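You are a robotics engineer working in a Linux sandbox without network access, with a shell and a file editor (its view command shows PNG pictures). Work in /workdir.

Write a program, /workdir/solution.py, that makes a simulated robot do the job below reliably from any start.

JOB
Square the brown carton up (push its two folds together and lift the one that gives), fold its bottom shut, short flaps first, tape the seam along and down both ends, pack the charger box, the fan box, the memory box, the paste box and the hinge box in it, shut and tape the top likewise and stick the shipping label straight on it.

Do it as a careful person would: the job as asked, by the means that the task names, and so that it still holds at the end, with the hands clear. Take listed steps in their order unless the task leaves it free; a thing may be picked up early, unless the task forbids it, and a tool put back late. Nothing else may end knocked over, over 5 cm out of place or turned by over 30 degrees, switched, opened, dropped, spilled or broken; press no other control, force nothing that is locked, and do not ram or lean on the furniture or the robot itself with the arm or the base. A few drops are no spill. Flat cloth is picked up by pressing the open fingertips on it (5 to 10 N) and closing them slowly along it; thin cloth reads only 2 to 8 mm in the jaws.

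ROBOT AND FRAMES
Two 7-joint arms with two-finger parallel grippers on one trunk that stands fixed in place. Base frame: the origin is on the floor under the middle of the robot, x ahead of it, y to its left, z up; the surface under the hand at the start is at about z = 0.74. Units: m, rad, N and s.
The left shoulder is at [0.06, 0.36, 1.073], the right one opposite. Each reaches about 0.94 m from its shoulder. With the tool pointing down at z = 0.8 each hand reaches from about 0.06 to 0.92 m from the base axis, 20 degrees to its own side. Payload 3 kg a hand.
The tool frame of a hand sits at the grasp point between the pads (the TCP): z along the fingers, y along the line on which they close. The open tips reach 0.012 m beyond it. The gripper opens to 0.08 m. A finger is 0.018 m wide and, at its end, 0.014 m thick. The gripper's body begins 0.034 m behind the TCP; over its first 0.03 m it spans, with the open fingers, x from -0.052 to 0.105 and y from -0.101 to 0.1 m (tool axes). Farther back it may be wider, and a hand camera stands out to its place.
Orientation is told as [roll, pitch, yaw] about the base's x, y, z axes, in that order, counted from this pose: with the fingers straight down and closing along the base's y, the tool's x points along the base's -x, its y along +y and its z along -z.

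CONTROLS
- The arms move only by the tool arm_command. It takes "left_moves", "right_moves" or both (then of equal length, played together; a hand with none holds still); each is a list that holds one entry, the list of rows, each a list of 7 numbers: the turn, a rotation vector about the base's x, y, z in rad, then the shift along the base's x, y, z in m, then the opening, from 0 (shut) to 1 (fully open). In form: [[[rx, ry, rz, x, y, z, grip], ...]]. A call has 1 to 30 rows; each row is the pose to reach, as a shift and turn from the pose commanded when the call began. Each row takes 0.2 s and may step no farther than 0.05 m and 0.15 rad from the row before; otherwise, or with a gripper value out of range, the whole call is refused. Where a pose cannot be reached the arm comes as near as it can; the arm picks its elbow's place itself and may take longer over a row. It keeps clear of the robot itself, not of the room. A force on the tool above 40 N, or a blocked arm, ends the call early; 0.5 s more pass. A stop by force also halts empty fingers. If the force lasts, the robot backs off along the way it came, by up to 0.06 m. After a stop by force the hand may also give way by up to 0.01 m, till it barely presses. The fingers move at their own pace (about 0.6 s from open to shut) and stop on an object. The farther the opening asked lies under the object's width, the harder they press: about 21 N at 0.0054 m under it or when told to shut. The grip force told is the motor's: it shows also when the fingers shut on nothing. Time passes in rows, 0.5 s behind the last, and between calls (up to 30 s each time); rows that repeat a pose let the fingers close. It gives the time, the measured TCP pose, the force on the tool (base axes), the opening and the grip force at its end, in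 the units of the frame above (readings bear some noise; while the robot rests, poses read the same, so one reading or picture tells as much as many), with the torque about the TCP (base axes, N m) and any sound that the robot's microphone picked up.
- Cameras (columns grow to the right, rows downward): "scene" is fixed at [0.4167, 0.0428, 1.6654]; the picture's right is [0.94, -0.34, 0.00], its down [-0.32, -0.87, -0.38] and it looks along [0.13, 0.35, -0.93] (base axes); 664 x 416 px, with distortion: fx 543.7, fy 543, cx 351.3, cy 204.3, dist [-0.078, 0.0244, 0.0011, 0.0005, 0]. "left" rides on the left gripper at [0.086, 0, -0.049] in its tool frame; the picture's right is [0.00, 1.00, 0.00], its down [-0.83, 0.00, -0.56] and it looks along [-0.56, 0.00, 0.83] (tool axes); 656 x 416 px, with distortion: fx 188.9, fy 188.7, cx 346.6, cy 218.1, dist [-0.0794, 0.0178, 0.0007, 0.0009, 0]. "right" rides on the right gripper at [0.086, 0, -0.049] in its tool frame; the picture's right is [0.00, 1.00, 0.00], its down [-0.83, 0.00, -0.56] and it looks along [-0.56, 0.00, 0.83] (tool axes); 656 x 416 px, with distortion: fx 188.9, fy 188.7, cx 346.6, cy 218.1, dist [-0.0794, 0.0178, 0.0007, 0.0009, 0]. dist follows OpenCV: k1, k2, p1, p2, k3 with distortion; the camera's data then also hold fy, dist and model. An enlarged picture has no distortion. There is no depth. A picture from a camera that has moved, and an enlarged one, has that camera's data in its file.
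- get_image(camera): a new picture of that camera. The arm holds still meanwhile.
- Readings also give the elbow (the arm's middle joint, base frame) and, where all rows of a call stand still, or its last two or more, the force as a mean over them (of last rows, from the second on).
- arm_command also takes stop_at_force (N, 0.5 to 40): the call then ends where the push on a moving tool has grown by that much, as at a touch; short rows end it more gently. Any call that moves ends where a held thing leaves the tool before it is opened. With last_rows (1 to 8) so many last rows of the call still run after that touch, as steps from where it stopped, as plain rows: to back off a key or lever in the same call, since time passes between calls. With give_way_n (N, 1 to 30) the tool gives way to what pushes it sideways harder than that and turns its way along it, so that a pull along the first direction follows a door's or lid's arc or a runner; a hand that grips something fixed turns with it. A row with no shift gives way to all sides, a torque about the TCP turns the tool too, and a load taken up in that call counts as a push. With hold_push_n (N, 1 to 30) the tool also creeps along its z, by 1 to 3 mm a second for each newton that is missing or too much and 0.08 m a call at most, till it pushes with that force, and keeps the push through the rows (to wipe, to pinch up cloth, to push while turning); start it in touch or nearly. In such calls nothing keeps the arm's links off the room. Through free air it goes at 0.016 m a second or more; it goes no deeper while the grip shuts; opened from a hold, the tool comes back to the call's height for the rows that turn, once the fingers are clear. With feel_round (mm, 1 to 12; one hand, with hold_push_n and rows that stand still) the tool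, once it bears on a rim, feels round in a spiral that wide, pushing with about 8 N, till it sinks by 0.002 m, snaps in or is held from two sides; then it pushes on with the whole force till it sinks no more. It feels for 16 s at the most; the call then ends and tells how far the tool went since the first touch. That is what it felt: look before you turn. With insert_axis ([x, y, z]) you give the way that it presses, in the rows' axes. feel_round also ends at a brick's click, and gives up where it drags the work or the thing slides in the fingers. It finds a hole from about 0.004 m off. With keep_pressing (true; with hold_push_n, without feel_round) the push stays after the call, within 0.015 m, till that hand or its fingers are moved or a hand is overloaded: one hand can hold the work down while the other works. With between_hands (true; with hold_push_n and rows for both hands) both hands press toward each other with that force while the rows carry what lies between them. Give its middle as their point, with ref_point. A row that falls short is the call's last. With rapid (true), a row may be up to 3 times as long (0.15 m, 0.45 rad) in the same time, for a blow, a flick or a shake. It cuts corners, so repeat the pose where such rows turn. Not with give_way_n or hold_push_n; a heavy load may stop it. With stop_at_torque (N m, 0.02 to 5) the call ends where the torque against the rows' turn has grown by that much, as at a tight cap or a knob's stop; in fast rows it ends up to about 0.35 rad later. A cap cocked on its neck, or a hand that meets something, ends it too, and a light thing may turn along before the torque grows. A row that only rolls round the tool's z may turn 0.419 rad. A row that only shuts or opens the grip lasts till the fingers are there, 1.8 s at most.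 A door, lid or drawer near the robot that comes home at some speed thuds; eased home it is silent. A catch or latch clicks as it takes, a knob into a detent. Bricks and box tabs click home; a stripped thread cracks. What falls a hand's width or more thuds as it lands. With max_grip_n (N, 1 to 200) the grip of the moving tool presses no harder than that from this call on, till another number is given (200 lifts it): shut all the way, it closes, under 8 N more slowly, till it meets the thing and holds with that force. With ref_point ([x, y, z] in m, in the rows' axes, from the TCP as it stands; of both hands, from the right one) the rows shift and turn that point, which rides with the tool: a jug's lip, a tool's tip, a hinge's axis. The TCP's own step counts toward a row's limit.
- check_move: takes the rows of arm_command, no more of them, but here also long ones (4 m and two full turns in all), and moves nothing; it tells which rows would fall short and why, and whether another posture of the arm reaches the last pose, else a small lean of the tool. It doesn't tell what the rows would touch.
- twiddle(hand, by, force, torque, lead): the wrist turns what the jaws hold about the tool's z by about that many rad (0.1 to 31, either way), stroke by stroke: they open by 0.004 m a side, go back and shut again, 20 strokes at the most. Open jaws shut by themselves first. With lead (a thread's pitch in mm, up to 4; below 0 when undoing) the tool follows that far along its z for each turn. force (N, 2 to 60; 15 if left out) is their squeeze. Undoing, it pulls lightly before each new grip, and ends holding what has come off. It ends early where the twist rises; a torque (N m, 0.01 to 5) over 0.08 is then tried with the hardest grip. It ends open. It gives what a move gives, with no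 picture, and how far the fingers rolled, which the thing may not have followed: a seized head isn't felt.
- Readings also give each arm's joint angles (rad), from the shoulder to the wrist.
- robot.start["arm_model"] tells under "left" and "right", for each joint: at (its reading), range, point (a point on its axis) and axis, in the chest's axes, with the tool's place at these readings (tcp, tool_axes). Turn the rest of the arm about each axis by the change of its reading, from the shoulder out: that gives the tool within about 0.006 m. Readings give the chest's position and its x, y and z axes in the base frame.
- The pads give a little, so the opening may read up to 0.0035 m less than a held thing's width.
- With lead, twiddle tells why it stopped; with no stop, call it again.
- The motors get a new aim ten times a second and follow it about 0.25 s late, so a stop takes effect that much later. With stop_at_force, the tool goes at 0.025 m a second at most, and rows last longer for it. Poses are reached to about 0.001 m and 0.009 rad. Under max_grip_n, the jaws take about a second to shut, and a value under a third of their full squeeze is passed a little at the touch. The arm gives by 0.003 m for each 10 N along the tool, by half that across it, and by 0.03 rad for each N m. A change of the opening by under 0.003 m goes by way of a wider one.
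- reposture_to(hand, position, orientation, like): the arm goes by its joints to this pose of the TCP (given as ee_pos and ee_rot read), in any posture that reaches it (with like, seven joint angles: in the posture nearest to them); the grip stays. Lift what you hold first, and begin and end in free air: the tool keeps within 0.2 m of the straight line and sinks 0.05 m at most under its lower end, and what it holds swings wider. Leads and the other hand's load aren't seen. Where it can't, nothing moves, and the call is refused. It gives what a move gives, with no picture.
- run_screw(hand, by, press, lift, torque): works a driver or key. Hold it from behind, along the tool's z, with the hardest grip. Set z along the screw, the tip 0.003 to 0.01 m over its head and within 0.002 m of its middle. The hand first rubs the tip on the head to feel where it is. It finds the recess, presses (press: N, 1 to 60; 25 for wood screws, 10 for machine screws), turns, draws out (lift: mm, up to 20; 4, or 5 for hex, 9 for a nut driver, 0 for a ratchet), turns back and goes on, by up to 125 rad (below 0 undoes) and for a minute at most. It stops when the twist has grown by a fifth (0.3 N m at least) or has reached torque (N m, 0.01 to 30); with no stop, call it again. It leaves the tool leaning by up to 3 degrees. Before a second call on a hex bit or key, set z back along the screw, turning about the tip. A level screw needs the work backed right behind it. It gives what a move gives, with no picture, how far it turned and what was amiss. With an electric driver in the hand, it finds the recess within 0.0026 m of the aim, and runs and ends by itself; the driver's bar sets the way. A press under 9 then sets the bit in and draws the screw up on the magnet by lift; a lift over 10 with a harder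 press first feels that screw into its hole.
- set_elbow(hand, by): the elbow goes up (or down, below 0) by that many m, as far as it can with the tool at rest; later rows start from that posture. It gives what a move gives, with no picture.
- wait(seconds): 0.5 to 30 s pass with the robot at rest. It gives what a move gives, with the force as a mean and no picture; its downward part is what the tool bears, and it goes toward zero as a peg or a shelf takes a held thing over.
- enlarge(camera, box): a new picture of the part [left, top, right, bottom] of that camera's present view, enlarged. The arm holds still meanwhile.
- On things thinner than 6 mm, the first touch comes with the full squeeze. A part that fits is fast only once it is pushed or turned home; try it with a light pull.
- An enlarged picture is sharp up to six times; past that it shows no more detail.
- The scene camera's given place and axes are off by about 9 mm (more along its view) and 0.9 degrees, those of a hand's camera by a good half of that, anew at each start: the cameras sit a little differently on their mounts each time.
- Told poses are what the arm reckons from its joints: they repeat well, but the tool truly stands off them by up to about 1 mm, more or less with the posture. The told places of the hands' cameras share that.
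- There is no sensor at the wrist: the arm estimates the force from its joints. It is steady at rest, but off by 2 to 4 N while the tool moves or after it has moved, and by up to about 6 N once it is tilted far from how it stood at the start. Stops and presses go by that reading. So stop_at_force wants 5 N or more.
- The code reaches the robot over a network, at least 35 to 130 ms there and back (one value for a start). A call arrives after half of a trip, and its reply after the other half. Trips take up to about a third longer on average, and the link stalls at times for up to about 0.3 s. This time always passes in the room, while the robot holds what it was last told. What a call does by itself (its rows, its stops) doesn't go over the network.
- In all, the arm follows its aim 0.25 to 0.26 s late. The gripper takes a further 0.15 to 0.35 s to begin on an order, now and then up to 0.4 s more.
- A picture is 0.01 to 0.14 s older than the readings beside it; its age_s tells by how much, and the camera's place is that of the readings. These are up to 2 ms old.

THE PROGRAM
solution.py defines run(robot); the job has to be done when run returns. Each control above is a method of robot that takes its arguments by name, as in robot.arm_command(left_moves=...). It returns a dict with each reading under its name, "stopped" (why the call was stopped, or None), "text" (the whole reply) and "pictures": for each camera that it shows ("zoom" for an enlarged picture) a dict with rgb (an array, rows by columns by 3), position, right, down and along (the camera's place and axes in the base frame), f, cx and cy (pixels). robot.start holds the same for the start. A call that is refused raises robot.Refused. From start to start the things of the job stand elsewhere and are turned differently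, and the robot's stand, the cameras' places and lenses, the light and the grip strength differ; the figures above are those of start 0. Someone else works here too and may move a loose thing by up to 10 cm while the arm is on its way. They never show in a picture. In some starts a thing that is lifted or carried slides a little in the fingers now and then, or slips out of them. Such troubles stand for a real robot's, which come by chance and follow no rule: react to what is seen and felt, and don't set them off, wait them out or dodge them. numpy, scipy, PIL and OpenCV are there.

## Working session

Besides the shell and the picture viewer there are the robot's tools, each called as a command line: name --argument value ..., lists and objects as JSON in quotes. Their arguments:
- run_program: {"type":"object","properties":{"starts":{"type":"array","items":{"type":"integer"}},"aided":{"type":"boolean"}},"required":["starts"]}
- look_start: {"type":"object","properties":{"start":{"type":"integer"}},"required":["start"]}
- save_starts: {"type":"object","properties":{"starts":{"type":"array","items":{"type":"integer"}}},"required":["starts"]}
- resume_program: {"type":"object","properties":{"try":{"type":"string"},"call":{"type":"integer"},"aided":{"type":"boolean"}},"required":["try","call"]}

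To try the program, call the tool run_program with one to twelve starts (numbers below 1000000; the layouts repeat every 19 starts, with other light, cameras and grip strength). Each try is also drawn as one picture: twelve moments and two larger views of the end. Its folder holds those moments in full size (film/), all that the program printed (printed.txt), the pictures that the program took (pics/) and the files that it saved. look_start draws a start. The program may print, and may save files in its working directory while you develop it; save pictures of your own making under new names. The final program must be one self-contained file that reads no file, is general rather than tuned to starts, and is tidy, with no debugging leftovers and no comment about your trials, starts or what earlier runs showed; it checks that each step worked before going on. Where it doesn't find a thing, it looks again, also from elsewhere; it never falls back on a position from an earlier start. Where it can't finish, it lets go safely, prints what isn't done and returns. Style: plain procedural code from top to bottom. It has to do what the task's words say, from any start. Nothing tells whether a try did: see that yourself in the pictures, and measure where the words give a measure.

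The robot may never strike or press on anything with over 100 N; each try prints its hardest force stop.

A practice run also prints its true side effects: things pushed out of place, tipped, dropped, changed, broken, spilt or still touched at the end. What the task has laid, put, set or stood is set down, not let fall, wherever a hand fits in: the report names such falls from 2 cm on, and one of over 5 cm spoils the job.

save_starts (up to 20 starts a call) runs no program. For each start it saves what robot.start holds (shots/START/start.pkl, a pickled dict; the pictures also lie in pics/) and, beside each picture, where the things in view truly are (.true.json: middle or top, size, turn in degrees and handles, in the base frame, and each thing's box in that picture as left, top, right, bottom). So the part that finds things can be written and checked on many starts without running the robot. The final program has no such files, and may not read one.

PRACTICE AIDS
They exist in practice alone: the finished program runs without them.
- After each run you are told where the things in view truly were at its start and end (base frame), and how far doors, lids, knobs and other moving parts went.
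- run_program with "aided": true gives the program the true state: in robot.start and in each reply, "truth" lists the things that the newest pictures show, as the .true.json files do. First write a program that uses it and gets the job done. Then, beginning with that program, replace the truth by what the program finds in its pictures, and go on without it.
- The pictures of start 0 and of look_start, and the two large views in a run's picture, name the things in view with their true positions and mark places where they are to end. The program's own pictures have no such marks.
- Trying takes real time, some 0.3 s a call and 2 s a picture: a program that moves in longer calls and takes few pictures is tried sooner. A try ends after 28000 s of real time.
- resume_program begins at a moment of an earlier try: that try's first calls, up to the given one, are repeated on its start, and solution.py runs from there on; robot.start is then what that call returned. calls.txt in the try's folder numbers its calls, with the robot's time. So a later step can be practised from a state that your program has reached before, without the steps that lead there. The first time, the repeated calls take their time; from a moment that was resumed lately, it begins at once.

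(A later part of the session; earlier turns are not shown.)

```bash
cd /workdir && cat dev/sol/45_find.py dev/sol/50_carton.py
```

```text
def shows(views, name, parts, behind=()):
    """The share of the parts' pixels that have the thing's colour, leaving out those that others cover."""
    votes = np.concatenate([likeness(view, name)[(paint(view, parts) > paint(view, behind)) & (view["free"] > 0)]
                            for view in views])
    return np.sum(votes > 0) / max(len(votes), 20)


# ---------------------------------------------------------------- finding

# Poses to look from: distance from the table's near edge, height, yaw and lean.
LOOKS = ((0.13, 0.4, 90, 0), (0.1, 0.37, 0, 15), (0.22, 0.33, 30, 30), (0.27, 0.38, 160, 0))
SEEN = 0.38     # the least share of a thing's outline that has to show


def look(ahead, height, yaw, lean):
    """Views of both hands' cameras from above the table."""
    x, y, _ = spot(ahead, -0.04)
    prepare(both(lambda side: look_pose(side, min(x, 0.64), y + 0.2 * side, height, yaw, lean)))
    return [take_view(hand) for hand in SIDE]


def yaws_of(name, yaw):
    return np.arange(0, 180, 10) if name in BOXES else yaw + np.arange(-40, 41, 5)


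def locate(name, views, reach=0.12):
    """Updates the place of a thing that is within reach of where it was; tells whether it was seen."""
    last = PLACES[name]
    guesses = (last, search(views, name, last, reach, yaws_of(name, last[2])))
    place, quality = max((fit(views, {name: guess})[name] for guess in guesses), key=lambda result: result[1])
    if quality >= SEEN:
        PLACES[name] = place
    return quality >= SEEN


def find(name):
    """Looks for a thing from one side after another; gives the views that show it."""
    views = []
    for pose in LOOKS:
        views += look(*pose)
        if locate(name, views, 0.12 if len(views) == 2 else 0.45):
            return views
    raise Trouble(f"the {name} is not to be seen")


def survey():
    """Finds the table and all things on it, and with them the errors of the cameras' mounts."""
    PLACES["table"] = vec(0.7, (AIM["left"][0][1] + AIM["right"][0][1]) / 2 - 0.05, 0)
    views = look(*LOOKS[1])
    grid = table_grid(PLACES["table"], 0.65, 0.005)
    plan = sum(sample(likeness(view, "table"), project(view, grid)) for view in views) > 0.5
    rows, columns = np.flatnonzero(plan.sum(1) > 60), np.flatnonzero(plan.sum(0) > 30)
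    require(len(rows) and len(columns), "the table is not to be seen")
    corner = grid[rows[0], columns[-1]]
    PLACES["table"] = vec(corner[0] + TABLE_SIZE[0] / 2, corner[1] - TABLE_SIZE[1] / 2, 0)

    for pose in (*LOOKS[2:], LOOKS[0]):
        views += look(*pose)
    PLACES["leaflet"] = search(views, "leaflet", spot(0.45, 0), 0.12, np.arange(-12, 13, 3))
    for name, sizes in {"gun": (), "label": FEEDER[2:], "flat": (), **BOXES}.items():
        PLACES[name] = search(views[:4], name, vec(*spot(0.3, 0), *sizes), 0.4, yaws_of(name, 0))
    found = fit(views, {name: PLACES[name] for name in ("label", *BOXES)}, calibrate=True)
    for name in ("gun", "flat", "leaflet"):
        found.update(fit(views, {name: PLACES[name]}))
    PLACES.update({name: place for name, (place, _) in found.items()})
    for name, (_, quality) in found.items():
        if quality < SEEN and name != "leaflet":
            find(name)
    PLACES["feeder"] = PLACES["label"]


# ---------------------------------------------------------------- setting the carton up

def fold_pose(side, camera, point, lean, rise=0, dip=0):
    """A hand whose fingertips' edge pushes on a fold at a point, its camera outward (1) or inward (-1).

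    Rise turns the hand from upright to level, and dip lifts its wrist from there.
    """
    tool = turn(Y, rise) @ turn(X, -side * lean) @ axes(-Z, camera * side * Y)
    tool = turn(np.cross(Z, tool[:, 2]), dip) @ tool
    return point - tool @ (-0.009 * camera, 0, TIP), tool, 0.05


def squaring_steps(place, cameras, fine=True):
    """The steps that push the folds together, lift one, open the carton, stand it up and leave it."""
    def lying(gap, height, opened=2, speed=0.2):
        left = vec(FOLD_GRIP, sum(INNER) / 2 + gap, CARD + height)
        right = left + vec(0, -INNER[0] - INNER[1] * cos(opened) - 2 * gap, INNER[1] * sin(opened))
        return placed(place, {"left": fold_pose(1, cameras[1], left, 8), "right": fold_pose(-1, cameras[-1], right, 10),
                              "speed": speed})[0]

    def held(x, y, yaw, height, opened, tilt, lean, rise, dip):
        span = np.hypot(INNER[0] + INNER[1] * cos(opened), INNER[1] * sin(opened))
        half = span / 2 - np.interp(opened, (24, 90, 130), (0.004, 0.002, 0))
        frame = turn(Y, rise) @ turn(X, -tilt)
        return placed((x, y, yaw), both(lambda side: fold_pose(
            side, cameras[side], height * Z + frame @ (FOLD_GRIP, side * half, 0), lean, rise, dip)))[0]

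    x, y, _ = standing_spot(place)
    keys = np.array([(*moved(place, 0.0065 * Y), 0.034, 24, 9.7, 9, 0, 0), (place[0], y - 0.02, 0, 0.14, 30, 9, 18, 0, 0),
                     (x, y - 0.03, 0, 0.21, 75, -5, 62, 0, 0), (x, y - 0.02, 0, 0.2, 80, -5, 64, 90, 0),
                     (x, y, 0, 0.126, 138, -12, 66, 90, 15), (x, y, 0, 0.123, 120, -12, 66, 90, 15),
                     (x, y, 0, 0.123, 68, -12, 66, 90, 20), (x, y, 0, 0.2, 55, -12, 66, 85, 20),
                     (x, y, 0, 0.36, 55, -12, 40, 30, 0)])
    sweeps = [[held(*key) for key in np.linspace(first, last, count if fine else 4)[1:]]
              for first, last, count in zip(keys, keys[1:], (13, 21, 26, 21, 11, 21, 3, 5))]
    squeeze = [lying(0.008, 0.17), lying(0.008, 0.08), lying(0.008, 0.005, speed=0.1), lying(0.008, 0, speed=0.004),
               lying(-0.004, 0, speed=0.015), *[lying(-0.004, 0, opened) for opened in (3, 4, 5, 6, 8, 10, 12, 15, 18, 21, 24)]]
    return squeeze, sum(sweeps[:4], []), sum(sweeps[4:], [])


def standing_spot(flat):
    return spot(np.clip(flat[0] - spot(0.01, 0)[0], 0.07, 0.11), -0.06)


def plan_squaring():
    """Where the flat carton and the hands have most room, and which way each hand's camera is to face."""
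    places = [spot(*place) for place in itertools.product((0.05, 0.08, 0.11), np.arange(-0.1, 0.03, 0.02), (0, -12))]
    costs = np.array([8 * lack(room_around(place, FLAT), 0.02) + 10 * distance(place, spot(0.08, -0.04))
                      + 0.04 * abs(place[2]) for place in places])
    blocks, strain = obstacles("flat"), {}
    for camera in (1, -1):
        trials = [squaring_steps(place, {1: camera, -1: camera}, fine=False) for place in places]
        for hand, side in SIDE.items():
            paths = [[step[hand] for step in squeeze[:3] + swing + leave] for squeeze, swing, leave in trials]
            strain[side, camera] = postures(hand, paths, blocks)[0].min(1) + [
                8 * lack(hand_room(path, blocks)[0].min(), 0.018) for path in paths]
    best = np.argmin(costs + sum(np.minimum(strain[side, 1], strain[side, -1]) for side in (1, -1)))
    return places[best], {side: min((1, -1), key=lambda camera: strain[side, camera][best]) for side in (1, -1)}


def draw_flat(goal):
    """Draws the flat carton over the table with two fingertips; tells whether it came to the goal."""
    def pressing(place, height, speed):
        step = {"left": fingertip(vec(0.04, 0.085, height), Z, turn(X, -15) @ turn(Y, 15) @ DOWN, 0),
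                "right": fingertip(vec(-0.03, -0.135, height + 0.002), Z, turn(X, 10) @ DOWN, 0)}
        return placed(place, dict(step, speed=speed))[0]

    for _ in range(TRIES):
        place = PLACES["flat"]
        prepare(pressing(place, 0.16, 0.2), pressing(place, 0.01, 0.2), pressing(goal, 0.01, 0.2), pressing(goal, 0.15, 0.2))
        if not locate("flat", [take_view(hand) for hand in SIDE]):
            find("flat")
        if distance(place, PLACES["flat"]) < 0.015:
            break
    place = PLACES["flat"]
    between = place + (goal - place) * (0.8, 0.5, 0.4)
    follow(pressing(place, 0.02, 0.12), pressing(place, 0.0055, 0.015), pressing(between, 0.0055, 0.06),
           pressing(goal, 0.0055, 0.06), pressing(goal, 0.15, 0.2))
    PLACES["flat"] = goal
    find("flat")
    return distance(goal, PLACES["flat"]) < 0.015 and abs(PLACES["flat"][2] - goal[2]) < 5


def stand_up(cameras):
    """Pushes the folds together, lifts the one that gives, and stands the opened carton bottom up."""
    squeeze, swing, leave = squaring_steps(PLACES["flat"], cameras)
    prepare(*squeeze, *swing, *leave, but=["flat"])
    follow(*squeeze)
    if not 3 < push("right", Y) < 25:
        follow(*squeeze[::-1])
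        return False
    follow(*swing)
    call("wait", seconds=10)
    follow(*leave)
    PLACES["bottom"] = vec(*standing_spot(PLACES.pop("flat"))[:2], 40, 0, 0, 0, 0, 0)
    return True


def square_up():
    goal, cameras = plan_squaring()
    for _ in range(TRIES + 1):
        if draw_flat(goal) and stand_up(cameras):
            return
    raise Trouble("the carton does not open")


# ---------------------------------------------------------------- moving the standing carton

def best_place(places, *stages):
    """The place where the carton has room and the arms can best make the stages' steps; the first is preferred."""
    costs = np.array([8 * lack(room_around(place, INNER), 0.03) + 15 * distance(place, places[0])
                      + 0.03 * abs(place[2] - places[0][2]) for place in places])
    for steps in stages:
        costs += effort([placed(place, *steps) for place in places], *HINGE) / 2
    return places[costs.argmin()]


def work_spot(end):
    spread = 38 * (end == "top")
    places = [spot(*place) for place in itertools.product((0.14, 0.115, 0.17, 0.2), (-0.06, -0.1, -0.025), (0, 12, 24))]
    short = short_flap_steps(end, spread)[0]
    return best_place(places, short[:2] + short[5::4], long_flap_steps(end, spread)[0][1::8], sum(tape_steps(end), []),
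                      pinch_steps(end, -30) if end == "top" else [clasp_step(0.11, 0, 20, 0.02)])


def pinch_steps(end, angle):
    """Steps that take two flaps between the fingers: the bottom's long ones, or the top's short ones at that angle."""
    def long(side, lift):
        return vec(side * 0.07, side * HALF["long"], HINGE[end]["long"] + 0.058 + lift), turn(Y, side * 12) @ DOWN, 0.5

    def short(side, angle, opening, lift=0):
        point = vec(side * (HALF["short"] - 0.062 * sin(angle)), 0, HINGE[end]["short"] + 0.062 * cos(angle) + lift)
        return point, axes(-vec(side * sin(22), 0, cos(22)), side * Y), opening

    if end == "bottom":
        return [both(long, 0.09), both(long, 0)]
    return [both(short, min(angle, -12), 0.7, 0.11), both(short, min(angle, -12), 0.7), both(short, -22, 0.3)]


def move_carton(end, goal):
    """Carries the carton by two flaps to the goal, unless it stands there; gives the last views of it."""
    def gripping(place, lift, opening):
        return placed(place, {hand: shifted(steps[-1][hand], lift * Z, opening) for hand in SIDE})[0]

    for _ in range(TRIES + 1):
        views = find(end)
        place = PLACES[end]
        if distance(place, goal) < 0.016 and abs(place[2] - goal[2]) < 6:
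            return views
        steps = pinch_steps(end, place[4:6].mean())
        shares = (1 - cos(np.linspace(0, 180, 10 + int(abs(goal[2] - place[2]) / 5)))) / 2
        take = placed(place, *steps) + [gripping(place, 0, 0)] * 3
        carry = [gripping(place[:3] + share * (goal - place[:3]), 0.005, 0) for share in shares] + [gripping(goal, 0, 0)] * 2
        leave = [gripping(goal, 0, 0.5)] * 3 + placed(goal, *pinch_steps(end, (place[4:6].mean() - 22) / 2)[-2::-1])
        prepare(*take, *carry, *leave, but=[end])
        follow(*take)
        if all(0.001 < ROBOT[hand + "_opening"] < 0.008 for hand in SIDE):
            follow(*carry, *leave)
            PLACES[end] = vec(*goal, *place[3:])
        else:
            follow(*take[::-1])
    raise Trouble("the carton does not come to its place")


def clasp_step(height, angle, lean, gap, speed=0.2):
    """Both hands with their open fingertips that far from the long walls of the carton, which is turned by angle."""
    return both(lambda side: fingertip(vec(0, side * (HALF["long"] + CARD / 2 + gap), height), side * Y,
                                       turn(Y, angle) @ axes(-vec(0, side * cos(lean), sin(lean)), -Z), 1), speed=speed)


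def turn_over(goal):
    """Takes the carton between both hands by its long walls and sets it down on its bottom."""
    def clasping(place, *arguments):
        return placed(place, clasp_step(*arguments))[0]

    place, height, squeeze = PLACES["bottom"][:3], HINGE["bottom"]["long"] - 0.058, -0.004
    middle = vec(place[0], spot(0, -0.115)[1], 0)
    quarters = (0.25, 0.5, 0.75, 1)
    take = [clasping(place, height + 0.14, 0, 40, 0.06), clasping(place, height + 0.02, 0, 20, 0.02),
            clasping(place, height, 0, 20, 0.01), clasping(place, height, 0, 20, squeeze, 0.015)]
    swing = [clasping(place, height + 0.04, 0, 16, squeeze),
             *[clasping(place + k * (middle - place), 0.15 + 0.05 * k, 0, 16 - 16 * k * k, squeeze) for k in quarters],
             *[clasping(middle, 0.2, 180 * k, 0, squeeze) for k in quarters],
             *[clasping(middle + k * (goal - middle), 0.2 - 0.13 * k, 180, -28 * k, squeeze) for k in quarters],
             clasping(goal, 0.06, 180, -28, squeeze, 0.015), clasping(goal, 0.06, 180, -28, 0.008, 0.02),
             clasping(goal, 0.1, 180, -34, 0.025), clasping(goal, 0.26, 180, -60, 0.05)]
    prepare(*take, *swing, but=["bottom"])
    follow(*take)
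    if push("left", -Y) + push("right", Y) < 6:
        follow(*take[::-1])
    else:
        follow(*swing)
        PLACES["top"] = vec(*goal, -PLACES.pop("bottom")[3], 0, 0, 0, 0)


# ---------------------------------------------------------------- flaps

def flap_pose(side, end, kind, angle, face, radius, lean, opening, lift=0, out=0):
    """A hand whose fingertip lies on a flap's outer face (1) or inner face (-1), at a radius from its hinge."""
    outward = side * (X if kind == "short" else Y)
    tool = axes(-sin(lean) * outward - cos(lean) * Z, side * Y)
    normal = face * (cos(angle) * outward + sin(angle) * Z)
    point = ((HALF[kind] + out - radius * sin(angle)) * outward + (HINGE[end][kind] + lift + radius * cos(angle)) * Z
             + CARD / 2 * normal)
    return fingertip(point, normal, tool, opening, np.sign(-outward @ tool[:, 1]) if kind == "short" else 0)


def short_flap_steps(end, spread):
    def pose(side, angle, lift=0, out=0):
        return flap_pose(side, end, "short", angle, 1, np.interp(angle, (60, 130), (0.047, 0.035)),
                         np.interp(angle, (-20, 30, 90, 150), (8, 20, 20, 14)), np.clip(0.7 + angle / 60, 0, 1), lift, out)

    out = 0.01 + FLAP * sin(spread)
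    fold = [both(pose, angle) for angle in np.linspace(-20, 151, 16)]
    return ([both(pose, -20, 0.09, out), both(pose, -20, -0.01, out), *fold],
            [both(pose, 125), both(pose, 90), both(pose, 30, 0.09)])


def long_flap_steps(end, spread):
    def pose(side, angle, lift=0, out=0):
        return flap_pose(side, end, "long", angle, 1, np.interp(angle, (45, 75), (0.06, 0.038)),
                         np.interp(angle, (-20, 0, 60), (15, 25, 45)), 0.4, lift, out)

    out = 0.005 + FLAP * sin(spread)
    fold = [both(pose, angle) for angle in (*range(-20, 91, 5), 94, 98)]
    return ([both(pose, -20, 0.09, out), both(pose, -20, -0.02, out), *fold],
            [both(pose, 90), both(pose, 70), both(pose, 45), both(pose, 20, 0.08)])


def spread_steps(kind, angle):
    def pose(side, angle, lift=0):
        lean = np.interp(angle, (-80, -25), (0 if kind == "short" else 12, 24))
        return flap_pose(side, "top", kind, angle, -1, 0.059, lean, 0.5, lift)

    bend = [both(pose, now) for now in np.linspace(angle + 12, SPREAD[kind], 9)]
    return [both(pose, angle + 12, 0.09), *bend], [both(pose, -60), both(pose, -40, 0.01), both(pose, -40, 0.1)]


def flaps_show(views, end, kind, angle):
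    """How much of a flap of that kind shows at that angle, from 0 to 1."""
    place = PLACES[end].copy()
    place[FLAPS[kind]] = angle
    parts = shape(end, place)
    walls = np.vstack(parts[:4])
    behind = [walls, *parts[FLAPS["long"]]] if kind == "short" else [walls]
    return max(shows(views, end, [flap], behind) for flap in parts[FLAPS[kind]])


def fold_shut(end):
    """Folds the flaps in and holds them till their creases keep the short ones level and the long ones leaning in."""
    move_carton(end, work_spot(end))
    for attempt in range(TRIES + 1):
        require(attempt < TRIES, "the short flaps do not stay down")
        fold, leave = short_flap_steps(end, max(-PLACES[end][FLAPS["short"]].min(), 0))
        push_flaps(end, fold, 22, leave)
        PLACES[end][FLAPS["short"]] = 90
        if flaps_show(find(end), end, "short", 0) < 0.45:
            break
    fold, leave = long_flap_steps(end, max(-PLACES[end][FLAPS["long"]].min(), 0))
    require(push_flaps(end, fold, 10, leave) < 0.004, "the long flaps do not shut")
    PLACES[end][FLAPS["long"]] = AJAR


def push_flaps(end, bend, seconds, leave):
    """Bends two flaps, holds them and leaves; tells how far above the first step of leaving the hands were held."""
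    bend, leave = placed(PLACES[end], *bend), placed(PLACES[end], *leave)
    prepare(*bend, *leave)
    follow(*bend)
    call("wait", seconds=seconds)
    gap = max(pose_now(hand)[0][2] - leave[0][hand][0][2] for hand in SIDE)
    follow(*leave)
    return gap


def spread_flaps(kind):
    bend, leave = spread_steps(kind, PLACES["top"][FLAPS[kind]].max())
    push_flaps("top", bend, 1, leave)
    PLACES["top"][FLAPS[kind]] = SPREAD[kind] / 2


def open_for_packing():
    """Stands the carton on its taped bottom, crosswise, with its flaps spread out of the hands' way."""
    places = list(itertools.product((0.085, 0.1, 0.12), (-0.03, -0.055, -0.08, -0.01)))
    pinch = pinch_steps("top", -22)
    goal = best_place([spot(*place) for place in places], [clasp_step(0.06, 180, -28, 0.01)],
                      spread_steps("long", 0)[0][::3], pinch)
    for _ in range(TRIES):
        if "bottom" in PLACES:
            find("bottom")
            turn_over(goal)
    require("top" in PLACES, "the carton cannot be held")
    find("top")
    spread_flaps("long")
    move_carton("top", best_place([spot(*place, 90) for place in places], pinch + spread_steps("short", 0)[0][::3]))
    spread_flaps("short")
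```

```bash
cd /workdir && cat dev/sol/60_pack.py dev/sol/70_label.py; cat dev/x_look.py dev/x_tape.py dev/build.py dev/devtail.py dev/lg.sh
```

```text
# ---------------------------------------------------------------- packing

# Per box: its place along the carton, the height of what it lies on, and the hand's roll.
# Two go to the ends first; the others make a pile in the middle, which leaves the short flaps room.
PACKING = {"memory": (0.045, 0.007, 24), "paste": (-0.036, 0.006, -24), "charger": (0.002, 0.0055, 0),
           "fan": (0.001, 0.0335, 0), "hinge": (0, 0.0555, 0)}


def box_path(place, yaw, tilt, roll):
    """Poses from high above a box down to the grip, with the hand turned by yaw from the box's length."""
    askew = abs(wrap(yaw, 180 if place[3] > place[4] else 90))
    opening = (place[4] / cos(askew) + 0.018 * sin(askew) + 0.014) / 0.08
    tool = turn(Z, place[2] + yaw) @ turn(X, roll) @ turn(Y, tilt) @ DOWN
    grip = at(place, (0, 0, place[5] + 0.002))
    return [(grip + height * Z, tool, opening) for height in (0.22, 0.12, 0.06, 0.02, 0)]


def packing_turn(name, grip):
    """The tilt and roll of the hand in the carton; on top of the pile it may stay nearer to how it gripped."""
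    _, floor, roll = PACKING[name]
    if floor < 0.02:
        return 20, roll
    return np.clip(grip[1], 5, 22), np.clip(grip[2], -8, 8)


def plan_pick(name):
    """The hand and the turn of it that reach a box with the most room."""
    place, blocks = PLACES[name], obstacles(name)
    period = 180 if place[3] > place[4] else 90
    grips = [grip for grip in itertools.product(range(0, 360, 15), (-16, -4, 8, 20, 32, 44), (0, -10, 10, -20, 20))
             if abs(wrap(grip[0], period)) <= 45 and box_path(place, *grip)[0][2] <= 1
             and abs(grip[1] - packing_turn(name, grip)[0]) < 26 and abs(grip[2] - PACKING[name][2]) < 26]
    costs = []
    for yaw, tilt, roll in grips:
        body, fingers = hand_room(box_path(place, yaw, tilt, roll), blocks)
        costs.append(8 * lack(body.min(), 0.015) + 4 * lack(fingers.min(), 0.005)
                     + 0.02 * abs(wrap(yaw, period)) + 0.03 * abs(tilt - 8) + 0.1 * abs(roll))
    best = (25, "", ())
    for few in np.array_split(np.argsort(costs), len(grips) // 24 + 1):
        if costs[few[0]] + 4 < best[0]:
            for hand in SIDE:
                reach = postures(hand, [box_path(place, *grips[i])[::2] for i in few], blocks)[0].min(1)
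                best = min(best, *[(costs[i] + cost, hand, grips[i]) for i, cost in zip(few, reach)])
    require(best[1], f"no hand reaches the {name} box")
    return best[1:]


def pick(name):
    """Lifts a box; gives the hand and the box's corners in the tool's frame, or None if it has to be tried anew."""
    hand, grip = plan_pick(name)
    place = PLACES[name]
    path = [{hand: pose} for pose in box_path(place, *grip)]
    park(*[other for other in SIDE if other != hand])
    prepare(*path, but=[name])
    follow(path[2])
    seen = locate(name, [take_view(hand)])
    period = 180 if place[3] > place[4] else 90
    turned = wrap(PLACES[name][2] - place[2], period)
    if seen and distance(place, PLACES[name]) < 0.008 and abs(turned) < 8:
        place = vec(*PLACES[name][:2], place[2] + turned, *place[3:])
        path = [{hand: pose} for pose in box_path(place, *grip)]
        follow(path[3])
        if not follow(dict(path[4], speed=0.025), stop_at_force=10):
            set_grip(0, hand)
            if holds(hand, PLACES[name][4]):
                follow({hand: shifted(path[3][hand], 0, 0), "speed": 0.06}, {hand: shifted(path[0][hand], 0, 0)})
                position, tool, _ = path[4][hand]
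                return hand, grip, (shape(name, place + (0, 0, wrap(grip[0], period), 0, 0, 0))[0] - position) @ tool
            set_grip(path[4][hand][2], hand)
    follow(path[0])
    return None


def put_in(name, hand, grip, corners):
    along, floor, _ = PACKING[name]
    tilt, roll = packing_turn(name, grip)
    tool = turn(X, roll) @ turn(Y, tilt) @ DOWN
    down = vec(-0.00025 * tilt, along, floor + 0.001 - (corners @ tool.T)[:, 2].min())
    frame = PLACES["top"][:3] - (0, 0, 90)
    path = placed(frame, *[{hand: (down + height * Z, tool, 0), "speed": speed}
                           for height, speed in ((0.25 - down[2], 0.2), (0.07, 0.2), (0.015, 0.05), (0, 0.015))])
    prepare(*path, but=[name])
    follow(*path[:3])
    require(holds(hand, PLACES[name][4]), f"the {name} box slipped out of the fingers")
    follow(path[3], stop_at_force=8)
    opening = (PLACES[name][4] + 0.016) / 0.08
    set_grip(opening, hand)
    follow({hand: shifted(path[0][hand], 0, opening)})


def pack(name):
    station = PLACES["top"][:3]
    for _ in range(TRIES + 2):
        if not locate(name, move_carton("top", station)):
            find(name)
        held = pick(name)
        if held:
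            put_in(name, *held)
            del PLACES[name]
            return
    raise Trouble(f"the {name} box cannot be gripped")


# ---------------------------------------------------------------- the label

def label_pose(point, pitch, swing, side, opening):
    """Jaws that lie in a plane pitched down along x, turned in it by swing, with their foremost corner at a point."""
    plane = turn(Y, pitch)
    reach = 0.009 * abs(sin(swing)) + TIP * cos(swing)
    return point - reach * plane[:, 0], plane @ turn(Z, swing) @ axes(X, side * Y), opening


def peel_path(pitch, swing, side):
    """Poses that take the label's overhanging end between the jaws, bend it up and lift it off the feeder."""
    bend = vec(-LABEL[0] / 6, 0, FEEDER[2])
    pinch = bend + 0.001 * Z - LABEL_GRIP * turn(Y, pitch)[:, 0]
    points = [(bend + (-0.044, 0, 0.13), 0.4), (bend + (-0.044, 0, 0.06), 0.4), (bend + (-0.044, 0, 0.004), 0.4),
              (bend - 0.019 * X, 0.4), (pinch, 0.4), (pinch, 0), (pinch + 0.18 * Z, 0)]
    return [placed(PLACES["label"], {"left": label_pose(point, pitch, swing, side, opening)})[0]["left"]
            for point, opening in points]


def lay_path(swing, side):
    """Poses that set the label's free end on the carton, roll it down and slide the jaws off it."""
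    end = LABEL_SPOT + (LABEL[0] / 2, 0, 0.0005)
    keys = ((0.1, 53, 40, 0, 0), (0.02, 53, 40, 0, 0), (0, 53, 40, 0, 0), (0, 40, 42, 0, 0), (0, 30, 50, 0, 0),
            (0, 20, 58, 0, 0), (0, 10, 65, 0, 0), (0, 3, 70, 0, 0), (0, 3, 70, 0.12, 0), (0, 3, 70, 0.12, 0),
            (0, 3, 70, 0.12, 0.03), (0.08, 3, 70, 0.12, 0.04))
    return [placed(PLACES["top"], {"left": label_pose(
        end + height * Z - LABEL[0] * 2 / 3 * turn(Y, slope)[:, 0] - (LABEL_GRIP + back) * turn(Y, pitch)[:, 0],
        pitch, swing, side, opening)})[0]["left"] for height, slope, pitch, opening, back in keys]


def plan_label():
    """The hand and the turn of it that suit both taking and laying the label best."""
    blocks = obstacles("label")
    turns = list(itertools.product(range(-60, 61, 20), (-1, 1)))
    plans = []
    for hand in SIDE:
        lay = postures(hand, [lay_path(*choice)[:8:2] for choice in turns], blocks)[0].min(1)
        for pitch in (30, 40, 50):
            paths = [peel_path(pitch, *choice) for choice in turns]
            peel = postures(hand, [path[::2] for path in paths], blocks)[0].min(1)
            for (swing, side), path, cost in zip(turns, paths, lay + peel):
                cost += 8 * lack(hand_room(path, blocks)[0].min(), 0.015) + 0.01 * abs(swing) + 0.1 * abs(pitch - 40)
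                cost += 8 * lack(hand_room(lay_path(swing, side), blocks)[0].min(), 0.01)
                plans.append((cost, hand, pitch, swing, side))
    require(min(plans)[0] < 25, "no hand reaches the label")
    return min(plans)[1:]


def take_label():
    """Peels the label off the feeder; gives the hand and how it is turned."""
    for _ in range(TRIES):
        hand, pitch, swing, side = plan_label()
        place = PLACES["label"]
        path = [{hand: pose, "speed": 0.08} for pose in peel_path(pitch, swing, side)]
        park(*[other for other in SIDE if other != hand])
        prepare(*path, but=["label"])
        follow(*path[:5])
        set_grip(0, hand)
        follow(dict(path[-1], speed=0.04))
        if shows([take_view(other) for other in SIDE if other != hand], "label", shape("label", place)) < 0.6:
            return hand, swing, side
        set_grip(0.4, hand)
        find("label")
    raise Trouble("the label does not come off the feeder")


def stick_label():
    views = find("top")
    if not locate("label", views + look(*LOOKS[1])):
        find("label")
    PLACES["feeder"] = PLACES["label"]
    hand, swing, side = take_label()
    path = [{hand: pose, "speed": 0.03} for pose in lay_path(swing, side)]
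    prepare(*path, but=["label"])
    follow(*path)

    carton = PLACES["top"]
    PLACES["label"] = vec(*moved(carton, LABEL_SPOT)[:3], LABEL_SPOT[2])
    presses = placed(carton, *[{hand: fingertip(LABEL_SPOT + (x, 0, height), Z, DOWN, 0.3), "speed": speed}
                               for x in (0.038, 0, -0.038) for height, speed in ((0.01, 0.1), (-0.003, 0.01), (0.012, 0.05))])
    above = {hand: shifted(presses[0][hand], 0.1 * Z)}
    prepare(above, *presses, but=["label"])
    follow(*presses, above)
    find("label")
    require(abs(wrap(PLACES["label"][2] - carton[2], 180)) < 5, "the label is not straight")

def inspect_ends(end):
    place = PLACES[end]; top = HINGE[end]['long']
    for side in (1, -1):
        hand = 'right'
        park('left')
        tool = turn(Z, 90 + 45 * side) @ DOWN
        cam = vec(side * .23, -.09, top + .075)
        pose = placed(place, {hand: (cam - tool @ vec(.086, 0, -.049), tool, 1.0)})[0]
        prepare({hand: shifted(pose[hand], .15 * Z)}, pose); follow(pose)
        v = take_view(hand); u = project(v, at(place, (side * .11, 0, top - .03)))
        ROBOT['link'].enlarge(camera=hand, box=[int(u[0] - 80), int(u[1] - 50), int(u[0] + 80), int(u[1] + 50)])
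        follow({hand: shifted(pose[hand], .15 * Z)})

def tape_shut(end):
    call('wait', seconds=0.5)
    PLACES[end] = place = vec(0.4899, 0.1205, 1.0, 1, 90, 90, 90, 90)
    AIM['right'] = (*pose_now('right'), 0); p, R = pose_now('left'); AIM['left'] = (p - .005*Z, R, .55)
    top, wall = HINGE[end]["long"] + CARD / 2, INNER[0] / 2 + CARD
    far, near = vec(wall, 0, top), vec(-wall, 0, top)
    approach, touch, roll, cuts, leave = tape_steps(end)
    def go(*steps):
        h = xp(*placed(place, *steps))
        position, tool = pose_now("right")
        _log('       roller', _f((position + tool @ DOWN @ (GUN_ROLLER - GUN_GRIP) - at(place, top*Z)) @ turn(Z, place[2]), 1000, 1))
        return h
    go(rolling(far + (0.01, 0, -0.052), 0, 100, 0))
    for F in (4.5, 7, 10, 13, 16, 20):
        if 'rip' in go(rolling(far - 0.052 * Z, 0, 100, F, 0.02)): break
    go(rolling(far - 0.04 * Z, 0, 100, F))
    go(rolling(far - 0.028 * Z, 0, 100, F))
    go(rolling(far - 0.014 * Z, 0, 100, F))
    go(rolling(far + (0.003, 0, -0.012), 0, 100, 0))
    go(*[rolling(far + 0.003 * vec(cos(s), 0, sin(s)), s, 100 - s / 6, 0) for s in (0, 30, 60, 90)], rolling(far + (-0.012, 0, 0.003), 90, 82, 0))
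    go(rolling(far + (-0.013, 0, 0), 90, 82, 9, 0.015))
    go(rolling(far + (-0.05, 0, 0), 90, 82, 9))
    ROBOT['link'].get_image(camera='left')
    go(*roll[5:8])
    go(*[rolling(far - (0.05 + 0.163 * k) * X, 90, 82 - 44 * k, 9 - 2 * k) for k in np.arange(1, 7) / 6])
    go(*roll[14:18])
    go(rolling(near + (0.013, 0, 0.003), 90, 38, 0))
    go(*[rolling(near + 0.003 * vec(cos(s), 0, sin(s)), s, 38 - (s - 90) / 10, 0) for s in (90, 120, 150, 180)], rolling(near + (-0.003, 0, -0.016), 180, 28, 0))
    go(rolling(near - 0.018 * Z, 180, 28, 8, 0.02))
    go(rolling(near - 0.045 * Z, 180, 28, 8))
    go(rolling(near - 0.073 * Z, 180, 28, 8))
    for lean in (36, 42, 48, 53):
        if 'snap' in go(rolling(near - 0.073 * Z, 180, lean, 6)): break
    go(*leave)
    put_gun_back()
    find(end)

def xp(*steps):
    return follow(*steps)
"""build.py final | build.py [last=N] [snap=1] [resume=RUNDIR:JOB] [extra=file]"""
import sys,glob,pickle,base64,py_compile
src=''.join(open(f).read() for f in sorted(glob.glob('/workdir/dev/sol/*.py')))
if 'final' not in sys.argv:
    o=dict(a.split('=') for a in sys.argv[1:]); opt={'first':0,'last':int(o.get('last',99)),'snap':int(o.get('snap',1)),'png':int(o.get('png',0))}; state=''
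    opt.update(peek=o.get('peek','').split(','),rows=int(o.get('rows',30)),size=float(o.get('size',.55)))
    if 'resume' in o:
        d,j=o['resume'].split(':'); d=glob.glob('/workdir/runs/'+d)[0]; D=pickle.load(open(d+'/dev.pkl','rb')); s=dict(D['states'][int(j)],start=D['start']); opt['first']=int(j)
        import json,numpy as np
        s['start'].setdefault('scene',{k:np.array(v) for k,v in json.load(open(d+'/pics/000_scene.json')).items()}) if 'scene' not in s['start'] else 0
        state=base64.b64encode(pickle.dumps(s)).decode(); print('resume',d,'call',s['n'],'t',s['ROBOT']['time_s'],open(d+'/calls.txt').read().splitlines()[s['n']-2:s['n']+1])
    src+='\n_OPT = %r\n_STATE = %r\n'%(opt,state)+(open(o['extra']).read() if 'extra' in o else '')+open('/workdir/dev/devtail.py').read()
open('/workdir/solution.py','w').write(src); py_compile.compile('/workdir/solution.py',doraise=True); print(len(src.splitlines()),'lines')


# ================================================================ DEV TAIL
import sys as _sys, pickle as _pk, time as _time, copy as _copy, base64 as _b64, traceback as _tb
_LOG = open('log.txt', 'w'); _D = {'n': 0, 'job': -1, 'states': {}, 'views': [], 'truth': {}, 'finds': []}
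_LOW = ('call', 'follow', 'travel', 'set_grip', '<listcomp>', '<lambda>', '<dictcomp>', 'run', '_w', '_m', '_where', '<genexpr>', '_job')
def _log(*a): print(*a, file=_LOG, flush=True)
def _f(v, k=1, d=0): return '(' + ','.join('%.*f' % (d, x * k) for x in v) + ')'
def _pl(p): return '(%.4f,%.4f' % tuple(p[:2]) + ''.join(',%.1f' % x for x in p[2:] if abs(x) > .1 or x == 0 or x == p[2]) + ')'
def _where():
    f = _sys._getframe(); st = []
    while f:
        if f.f_globals is globals() and f.f_code.co_name not in _LOW: st.append('%s:%d' % (f.f_code.co_name, f.f_lineno - f.f_code.co_firstlineno))
        f = f.f_back
    return st
class _Stop(BaseException): pass
class _Proxy:
    def __init__(s, robot): s._r = robot; s.Refused = robot.Refused; s.start = robot.start
    def __getattr__(s, name):
        def _m(**kw):
            st = _where(); w = '<'.join(st[:3 if st and st[0].startswith(('prepare', 'take_view')) else 1])
            try: r = getattr(s._r, name)(**kw)
            except s.Refused as e:
                _log('  REFUSED', name, kw.get('hand', ''), w, str(e)[:300]); raise
            _D['n'] += 1
            for t in r.get('truth') or []: _D['truth'][t['name']] = dict(t, n=_D['n'])
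            if name in ('get_image', 'enlarge'):
                p = next(iter(r['pictures'].values()))
                _D['views'].append({'n': _D['n'], 'camera': kw['camera'], 'where': w, 'truth': r.get('truth'), 'places': _copy.deepcopy(PLACES), 'cameras': _copy.deepcopy(CAMERAS),
                    'png': cv2.imencode('.png', np.asarray(p['rgb'], np.uint8))[1].tobytes() if _OPT.get('png') else None,
                    'pic': {k: v for k, v in p.items() if k != 'rgb'}, 'robot': {k: v for k, v in ROBOT.items() if k not in ('link', 'pictures', 'truth', 'text')}})
                p['n'] = _D['n']
                return r
            o = '#%d t%.0f %s %s' % (_D['n'], r['time_s'], {'arm_command': 'mv', 'reposture_to': 'rp'}.get(name, name), w)
            for h in SIDE:
                if h + '_moves' in kw or name == 'wait':
                    e = np.array(r[h + '_ee_pos']) - AIM[h][0] - (kw[h + '_moves'][0][-1][3:6] if name != 'wait' else 0)
                    o += ' |%s e%s F%s o%.1f' % (h[0], _f(e, 1000), _f(r[h + '_force']), r[h + '_opening'] * 1000)
            if 'hand' in kw: o += ' %s q%s' % (kw['hand'][0], _f(r[kw['hand'] + '_joint angles'], 1, 1)) + ' dq%.2f' % np.abs(np.array(r[kw['hand'] + '_joint angles']) - kw.get('like', 0)).max()
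            if r['stopped']: o += ' STOPPED ' + str(r['stopped'])[:200]
            for k in r:
                if not any(x in k for x in ('_ee_', '_force', 'torque', 'opening', 'joint', 'elbow', 'chest', 'truth', 'pictures', 'text', 'time_s', 'stopped', 'stops so', 'mean force', 'hardest press')): o += ' [%s: %s]' % (k, str(r[k])[:200])
            if _peeking(st) and 'right_moves' in kw: o += ' T' + _f(r['right_ft_torque'], 1, 1) + ' g%.0f' % r['right_grasp_force']
            _log(o)
            if _peeking(st) and not st[0].startswith('prepare'):
                ROBOT.update(r); _peek()
            return r
        return _m
def _peeking(st): return any(x.split(':')[0] in _OPT.get('peek', ()) for x in st[:1])
def _peek(size=None):
    c = _D['scene']; p = PLACES.get('bottom', PLACES.get('top', PLACES.get('flat'))); d = vec(p[0], p[1], .9) - c['position']; z = d @ c['along']; size = size or _OPT.get('size', .55)
    u, v, w = c['cx'] + c['f'] * (d @ c['right']) / z, c['cy'] + c['f'] * (d @ c['down']) / z, c['f'] * size / z / 2
    try: ROBOT['link'].enlarge(camera='scene', box=[int(max(0, u - w)), int(max(0, v - .7 * w)), int(min(663, u + w)), int(min(415, v + .7 * w))])
    except ROBOT['link'].Refused: ROBOT['link'].get_image(camera='scene')
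    T = {k: t for k, t in _D['truth'].items() if t['n'] == _D['n']}; o = '       peek'
    for k in ('brown carton inside', 'brown carton', 'brown carton back wall'):
        if k in T: t = T[k]; o += ' %s%s %s' % (k[13:], _f(t.get('top', t.get('centre')), 1000), t.get('yaw', '')); break
    if 'red tape gun' in T and AIM['right'][2] == 0:
        t = T['red tape gun']; p, R = pose_now('right'); o += ' gun in tool %s h%s' % (_f((t['centre'] - p) @ R, 1000), _f((t['handles'][0] - p) @ R, 1000))
    _log(o, _flaps())
_follow = follow
def follow(*a, **k):
    global ROWS
    ROWS = _OPT.get('rows', 30) if _peeking(_where()) else 30
    return _follow(*a, **k)
def _true(name):
    T = _D['truth']; k = {'gun': 'red tape gun', 'label': 'shipping label', 'leaflet': 'carton leaflet'}.get(name, name + ' box')
    if name in ('flat', 'bottom', 'top'):
        t = T.get('brown carton inside')
        if not t: return None
        a = t['yaw'] + 90
        if name == 'flat': return vec(t['top'][0] + .04 * cos(a) + .075 * sin(a), t['top'][1] + .04 * sin(a) - .075 * cos(a), a), t['n']
        return vec(*t['top'][:2], t['yaw']), t['n']
    if k not in T: return None
    t = T[k]; p = vec(*t['centre'][:2], t['yaw'] + 90 * (name in ('label', 'leaflet')))
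    return (moved(p, -.0965 * X) if name == 'leaflet' else p), t['n']
def _cmp(name):
    t = _true(name); p = PLACES[name]
    return '%s %s' % (name, _pl(p)) + ('' if t is None else ' ERR%s %.1f%s' % (_f(p[:2] - t[0][:2], 1000), wrap(p[2] - t[0][2], 90 if name == 'fan' else 180), '' if _D['n'] - t[1] < 8 else ' (old)'))
def _flaps():
    T = _D['truth']
    return ' '.join('%s=%.0f' % (''.join(w[0] for w in k.split()[2:]), t['now']) for k, t in sorted(T.items()) if 'now' in t and 'carton' in k and _D['n'] - t['n'] < 3)
def _hook(name, after):
    f = globals()[name]
    def _w(*a, **k):
        t = _time.process_time(); r = f(*a, **k); _log('   ', name, after(r, *a), '(cpu %.1f)' % (_time.process_time() - t)); return r
    globals()[name] = _w
def _fitted(r, views, guesses, *a):
    _D['finds'].append({'views': [v.get('n') for v in views], 'guesses': guesses, 'result': r})
    return ' '.join('%s q%.0f' % (n, 100 * v[1]) for n, v in r.items())
def _brief(r): return str([_pl(x) if isinstance(x, np.ndarray) and x.ndim == 1 and len(x) > 2 else x for x in (r if isinstance(r, tuple) else [r])])[:160]
_hook('fit', _fitted)
_hook('locate', lambda r, name, *a: '%s %s %s' % (r, _cmp(name), _flaps() if name in HINGE else ''))
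_hook('survey', lambda r: '\n      '.join([''] + [_cmp(n) for n in PLACES] + ['%s mount %s %s table %s' % (h, _f(c['mount'][:3], 1000), _f(c['mount'][3:], 1, 1), _f(c['table'], 1, 2)) for h, c in CAMERAS.items()]))
_hook('shows', lambda r, views, name, *a: '%s %.2f' % (name, r))
for _n in ('best_place', 'plan_squaring', 'plan_pick', 'plan_label'): _hook(_n, lambda r, *a: _brief(r))
def _save(): _pk.dump({k: _D[k] for k in ('states', 'views', 'finds', 'start')}, open('dev.pkl', 'wb'))
def _jobhook(name):
    f = globals()[name]
    def _job(*a):
        _D['job'] += 1; j = _D['job']
        if j < _OPT['first']: return
        if j == _OPT['first'] and _STATE:
            s = _pk.loads(_b64.b64decode(_STATE)); _D['n'] = s['n']
            for k in ('PLACES', 'CAMERAS', 'AIM', 'ROBOT'): globals()[k].update(s[k])
        _D['states'][j] = _copy.deepcopy({'n': _D['n'], 'PLACES': PLACES, 'CAMERAS': CAMERAS, 'AIM': AIM, 'ROBOT': {k: v for k, v in ROBOT.items() if k not in ('link', 'pictures', 'truth', 'text')}})
        if j > _OPT['last']: raise _Stop
        _log('JOB', j, name, a, 'at call', _D['n']); f(*a)
        if _OPT.get('snap'): ROBOT['link'].get_image(camera='scene'); _log('    END', j, _flaps())
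    globals()[name] = _job
for _n in ('survey', 'square_up', 'fold_shut', 'tape_shut', 'open_for_packing', 'pack', 'stick_label'): _jobhook(_n)
_run, _let_go = run, let_go
def let_go():
    _log('TROUBLE', '<'.join(f.name for f in _tb.extract_tb(_sys.exc_info()[2])[:1:-1]), str(_sys.exc_info()[1])[:150]); ROBOT['link'].get_image(camera='scene'); [ROBOT['link'].get_image(camera=h) for h in SIDE]; _let_go()
def run(robot):
    p = _Proxy(robot)
    if _STATE: p.start = _pk.loads(_b64.b64decode(_STATE))['start']
    _D['start'] = {k: v for k, v in p.start.items() if k not in ('pictures', 'truth', 'text')}
    _D['scene'] = _D['start']['scene'] = p.start.get('scene') or {k: np.array(v) for k, v in p.start['pictures']['scene'].items() if k != 'rgb'}
    try: _run(p); _log('RETURNED job', _D['job'])
    except _Stop: _log('STOPPED AS ASKED')
    except Exception: _log('CRASH', _tb.format_exc()[-1200:])
    finally: _save()
#!/bin/bash
# lg.sh RUNGLOB JOB [JOBEND] : log of a job without routine lines
for d in /workdir/runs/$1; do echo "== $(basename $d)"; awk -v a="JOB $2 " -v b="JOB $((${3:-$2}+1)) " 'index($0,a)==1{p=1} index($0,b)==1{p=0} p' $d/log.txt | grep -vE "^    fit |^JOB" | awk '/STOPPED|REFUSED|\[/ || !/prepare:[0-9]+<look|mv prepare/' | sed -e 's/(cpu [0-9.]*)//' -e 's/(the readings are.*measured one//' -e 's/-0\([,)]\)/0\1/g' -e 's/e(0,0,0) //g' -e 's/prepare:[0-9]*<//' | cut -c1-${W:-200} | head -${N:-200}; done
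```

```bash
cd /workdir && W=170 N=120 dev/lg.sh '037_start3' 11 12; W=170 N=60 dev/lg.sh '037_start2' 12
```

```text
== 037_start3
    locate True top (0.5444,0.0831,11.6,-0.3,78.5,80.6,54.4,53.5) ERR(0,1) -0.4 (old) bbf=90 btf=53 bw=91 fbf=90 ftf=53 lbf=90 ltf=89 lw=89 rtf=89 
    locate True gun (0.6022,-0.1570,10.5) ERR(-1,2) 0.5  
#323 t672 rp tape_shut:6 r q(0.3,0.1,-0.0,1.9,0.0,1.4,0.1) dq0.04
#324 t674 rp tape_shut:6 l q(0.4,-0.0,0.1,2.4,0.0,0.8,-2.5) dq0.10
#326 t677 mv take_gun:2 |r F(-2,1,0) o47.9
    locate True gun (0.6040,-0.1575,10.3) ERR(1,1) 0.3  
#328 t678 mv take_gun:5 |r e(0,0,1) F(-1,0,0) o47.9
#329 t680 mv take_gun:6 |r F(-1,-2,0) o47.9
#330 t682 mv take_gun:7 |r e(0,-1,0) F(-1,-2,1) o21.8
#331 t685 mv take_gun:10 |r e(-1,0,0) F(-1,0,-2) o21.8
#332 t692 mv run_tape:4 |l e(0,-1,5) F(-1,0,14) o43.5 |r e(0,0,1) F(2,2,0) o21.8 T(-0.4,-0.1,0.2) g40
       peek (529,157,787) 12.0 gun in tool (-38,17,16) h(51,0,-14) bbf=90 btf=90 bw=91 fbf=90 ftf=90 lbf=90 ltf=90 lw=89 rtf=90 rw=89
#334 t693 mv run_tape:4 |l e(0,-1,5) F(-1,0,14) o43.5 |r e(0,0,1) F(2,-1,-1) o21.8 T(-0.2,-0.0,0.1) g40
       peek (529,157,787) 12.0 gun in tool (-38,17,16) h(51,0,-15) bbf=90 btf=90 bw=91 ftf=90 ltf=90 lw=89 rtf=90 rw=89
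#336 t695 mv feel:4 |r e(2,-1,1) F(5,2,-2) o21.8 [heard: rip] T(0.2,-0.6,-0.1) g39
       peek (529,157,787) 12.0 gun in tool (-37,17,16) h(51,0,-15) bbf=90 btf=90 bw=91 ftf=90 ltf=90 lw=89 rtf=90 rw=89
#338 t699 mv run_tape:7 |r e(0,0,-1) F(2,2,-1) o21.8 [heard: snap, rip] T(-0.3,-0.0,-0.1) g40
       peek (529,157,787) 12.0 gun in tool (-37,17,17) h(51,0,-15) bbf=90 btf=90 bw=91 ftf=90 ltf=90 lw=89 rtf=90 rw=89
#340 t701 mv feel:4 |r e(0,0,5) F(1,0,8) o21.8 [heard: rip] T(-0.2,0.1,-0.1) g39
       peek (529,157,787) 12.0 gun in tool (-38,18,16) h(51,0,-14) bbf=90 btf=90 bw=90 ftf=90 ltf=90 lw=89 rtf=90 rw=89
#342 t702 mv run_tape:11 |r e(0,0,5) F(3,0,7) o21.8 [heard: rip] T(-0.0,0.1,0.1) g38
       peek (529,157,787) 12.0 gun in tool (-37,17,16) h(51,0,-14) bbf=90 btf=90 bw=90 ftf=90 ltf=90 lw=89 rtf=90 rw=89
#344 t709 mv run_tape:13 |l F(0,-3,1) o43.9 |r e(1,0,4) F(2,0,8) o21.8 [heard: rip, rip, rip] T(-0.1,-0.7,0.2) g39
       peek (529,157,787) 12.0 gun in tool (-37,16,15) h(51,-1,-14) bbf=90 btf=90 bw=91 ftf=90 ltf=90 lw=89 rtf=90 rw=89
#346 t716 mv run_tape:13 |l e(0,-1,0) F(-1,-1,2) o59.8 |r e(1,0,3) F(3,0,6) o21.8 [heard: rip, rip] T(-0.1,-0.8,0.1) g39
       peek (529,157,787) 12.0 gun in tool (-37,17,16) h(51,0,-14) bbf=90 btf=90 bw=91 ftf=90 ltf=90 lw=89 rtf=90 rw=89
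#348 t719 mv run_tape:13 |l e(0,-1,5) F(-5,0,11) o60.2 |r e(-1,0,0) F(3,1,-1) o21.8 T(-0.2,0.2,0.1) g39
       peek (529,157,787) 12.0 gun in tool (-38,17,16) h(51,0,-15) bbf=90 btf=90 bw=91 ftf=90 ltf=90 lw=89 rtf=90
#350 t720 mv feel:4 |r e(-2,0,-1) F(-1,-1,-1) o21.8 T(-0.6,0.7,-0.1) g39
       peek (529,157,787) 12.0 gun in tool (-37,17,16) h(51,0,-15) bbf=90 btf=90 bw=91 ftf=90 ltf=90 lw=90 rtf=90
#352 t724 mv run_tape:17 |r e(-2,0,-1) F(-2,0,-2) o21.8 [heard: rip, rip, snap, rip] T(-0.4,0.7,0.1) g39
       peek (531,157,787) 12.0 gun in tool (-38,17,17) h(51,0,-15) bbf=90 btf=90 bw=91 ftf=90 ltf=90 lw=90 rtf=90
#354 t725 mv run_tape:20 |r e(-3,-1,0) F(-9,-3,2) o21.8 T(-0.3,0.7,0.1) g40
       peek (532,158,787) 12.0 gun in tool (-37,17,17) h(51,1,-15) bbf=90 btf=90 bw=91 ftf=90 ltf=90 lw=90 rtf=90
#356 t726 mv run_tape:20 |r e(-4,0,1) F(-9,-1,6) o22.1 T(-0.6,0.6,0.3) g39
       peek (538,159,787) 12.0 gun in tool (-37,17,16) h(51,0,-14) bbf=90 btf=90 bw=91 ftf=90 ltf=90 lw=90 rtf=90
#358 t728 mv run_tape:20 |r e(-5,0,2) F(-14,-3,9) o22.1 T(-0.6,0.6,-0.1) g38
       peek (543,160,787) 12.0 gun in tool (-37,17,16) h(51,0,-15) bbf=90 btf=90 bw=91 ftf=90 ltf=90 lw=90 rtf=90 rw=89
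#360 t732 mv put_gun_back:4 |l F(-1,-2,0) o59.8 |r F(2,-1,-2) o21.8 [heard: snap]
#361 t737 mv put_gun_back:7 |r F(-1,-1,-4) o21.8
#362 t739 mv put_gun_back:9 |r e(0,-1,2) F(-2,-2,0) o21.8 STOPPED stopped in row 9 (right hand): the force on the tool changed by as much as was asked; the commanded pose
#363 t741 mv put_gun_back:10 |r F(-1,-1,1) o47.9
#364 t743 mv put_gun_back:11 |r F(-2,0,2) o47.9
    locate True top (0.5588,0.0859,12.0,-0.5,78.5,79.3,75.8,77.1) ERR(15,4) 0.0 (old) bbf=90 btf=90 bw=91 ftf=90 ltf=90 lw=89 rtf=90 rw=89 
    shows top 0.22 
    shows top 0.18 
    END 11 bbf=90 btf=90 bw=91 ftf=90 ltf=90 lw=89 rtf=90 rw=89
    locate True top (0.5588,0.0859,12.1,-0.4,77.6,78.7,73.9,76.2) ERR(15,4) 0.1 (old) btf=90 bw=91 ftf=90 ltf=90 lw=89 rtf=90 rw=89 
    locate True label (0.5258,0.4243,-12.6) ERR(-1,-1) 0.4  
    plan_label ['left', 40, 40, 1] 
#379 t763 rp park:1<take_label:6 r q(0.1,-0.6,0.0,2.4,0.0,1.4,-1.5) dq0.01
#381 t768 rp take_label:7<stick_label:5 l q(-0.5,-0.3,0.4,2.9,-2.4,0.5,0.7) dq0.05
#383 t772 mv take_label:8 |l e(-2,0,-1) F(-5,0,0) o32.0
#384 t774 mv take_label:9 |l F(-1,-1,1) o0.3
#385 t779 mv take_label:10 |l F(-1,-2,-1) o0.3
    shows label 0.16 
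#387 t782 rp stick_label:7 l q(0.8,0.2,0.0,2.1,-1.0,1.4,0.2) dq0.02
#389 t790 mv stick_label:8 |l F(0,-1,3) o0.3
#390 t795 mv stick_label:8 |l e(1,0,0) F(0,0,0) o8.8
#391 t797 rp stick_label:15 l q(0.4,0.2,-0.0,2.1,0.0,0.8,0.6) dq0.01
#393 t805 mv stick_label:16 |l F(0,-2,2) o23.8
#394 t807 mv stick_label:16 |l e(0,0,1) F(0,-1,-2) o23.8
    locate True label (0.5506,0.1235,12.5) ERR(0,1) 0.5  
    END 12 btf=90 bw=91 ftf=90 ltf=90 lw=89 rtf=90 rw=89
RETURNED job 12
== 037_start2
    locate True top (0.5500,0.1062,11.5,-0.3,80.0,80.6,72.6,78.0) ERR(19,2) -0.5 (old) bbf=90 btf=92 bw=90 ftf=92 ltf=118 lw=90 rtf=120 rw=90 
    locate True label (0.4880,0.4344,-25.3) ERR(2,-2) -0.3  
    plan_label ['left', 50, 20, -1] 
#400 t782 rp park:1<take_label:6 r q(0.1,-0.6,0.0,2.4,0.0,1.4,-1.5) dq0.01
#402 t787 rp take_label:7<stick_label:5 l q(2.0,0.8,-2.0,3.0,2.1,0.7,-0.5) dq0.05
#404 t792 mv take_label:8 |l F(2,1,0) o32.3
#405 t793 mv take_label:9 |l e(-1,1,0) F(0,3,0) o0.4
#406 t798 mv take_label:10 |l F(1,1,-1) o0.4
    shows label 0.27 
  REFUSED reposture_to left stick_label:7 it found no way there; nothing moved
  REFUSED reposture_to left stick_label:7 it found no way there; nothing moved
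TROUBLE require<prepare<stick_label an arm finds no way to its next pose
#411 t801 mv let_go:7 |l F(1,1,-1) o80.0
#412 t802 mv let_go:8 |l F(2,-1,-3) o80.0
#413 t803 mv let_go:7 |r F(1,0,0) o79.8
#414 t805 mv let_go:8 |r F(0,-2,-2) o79.8
RETURNED job 12
```

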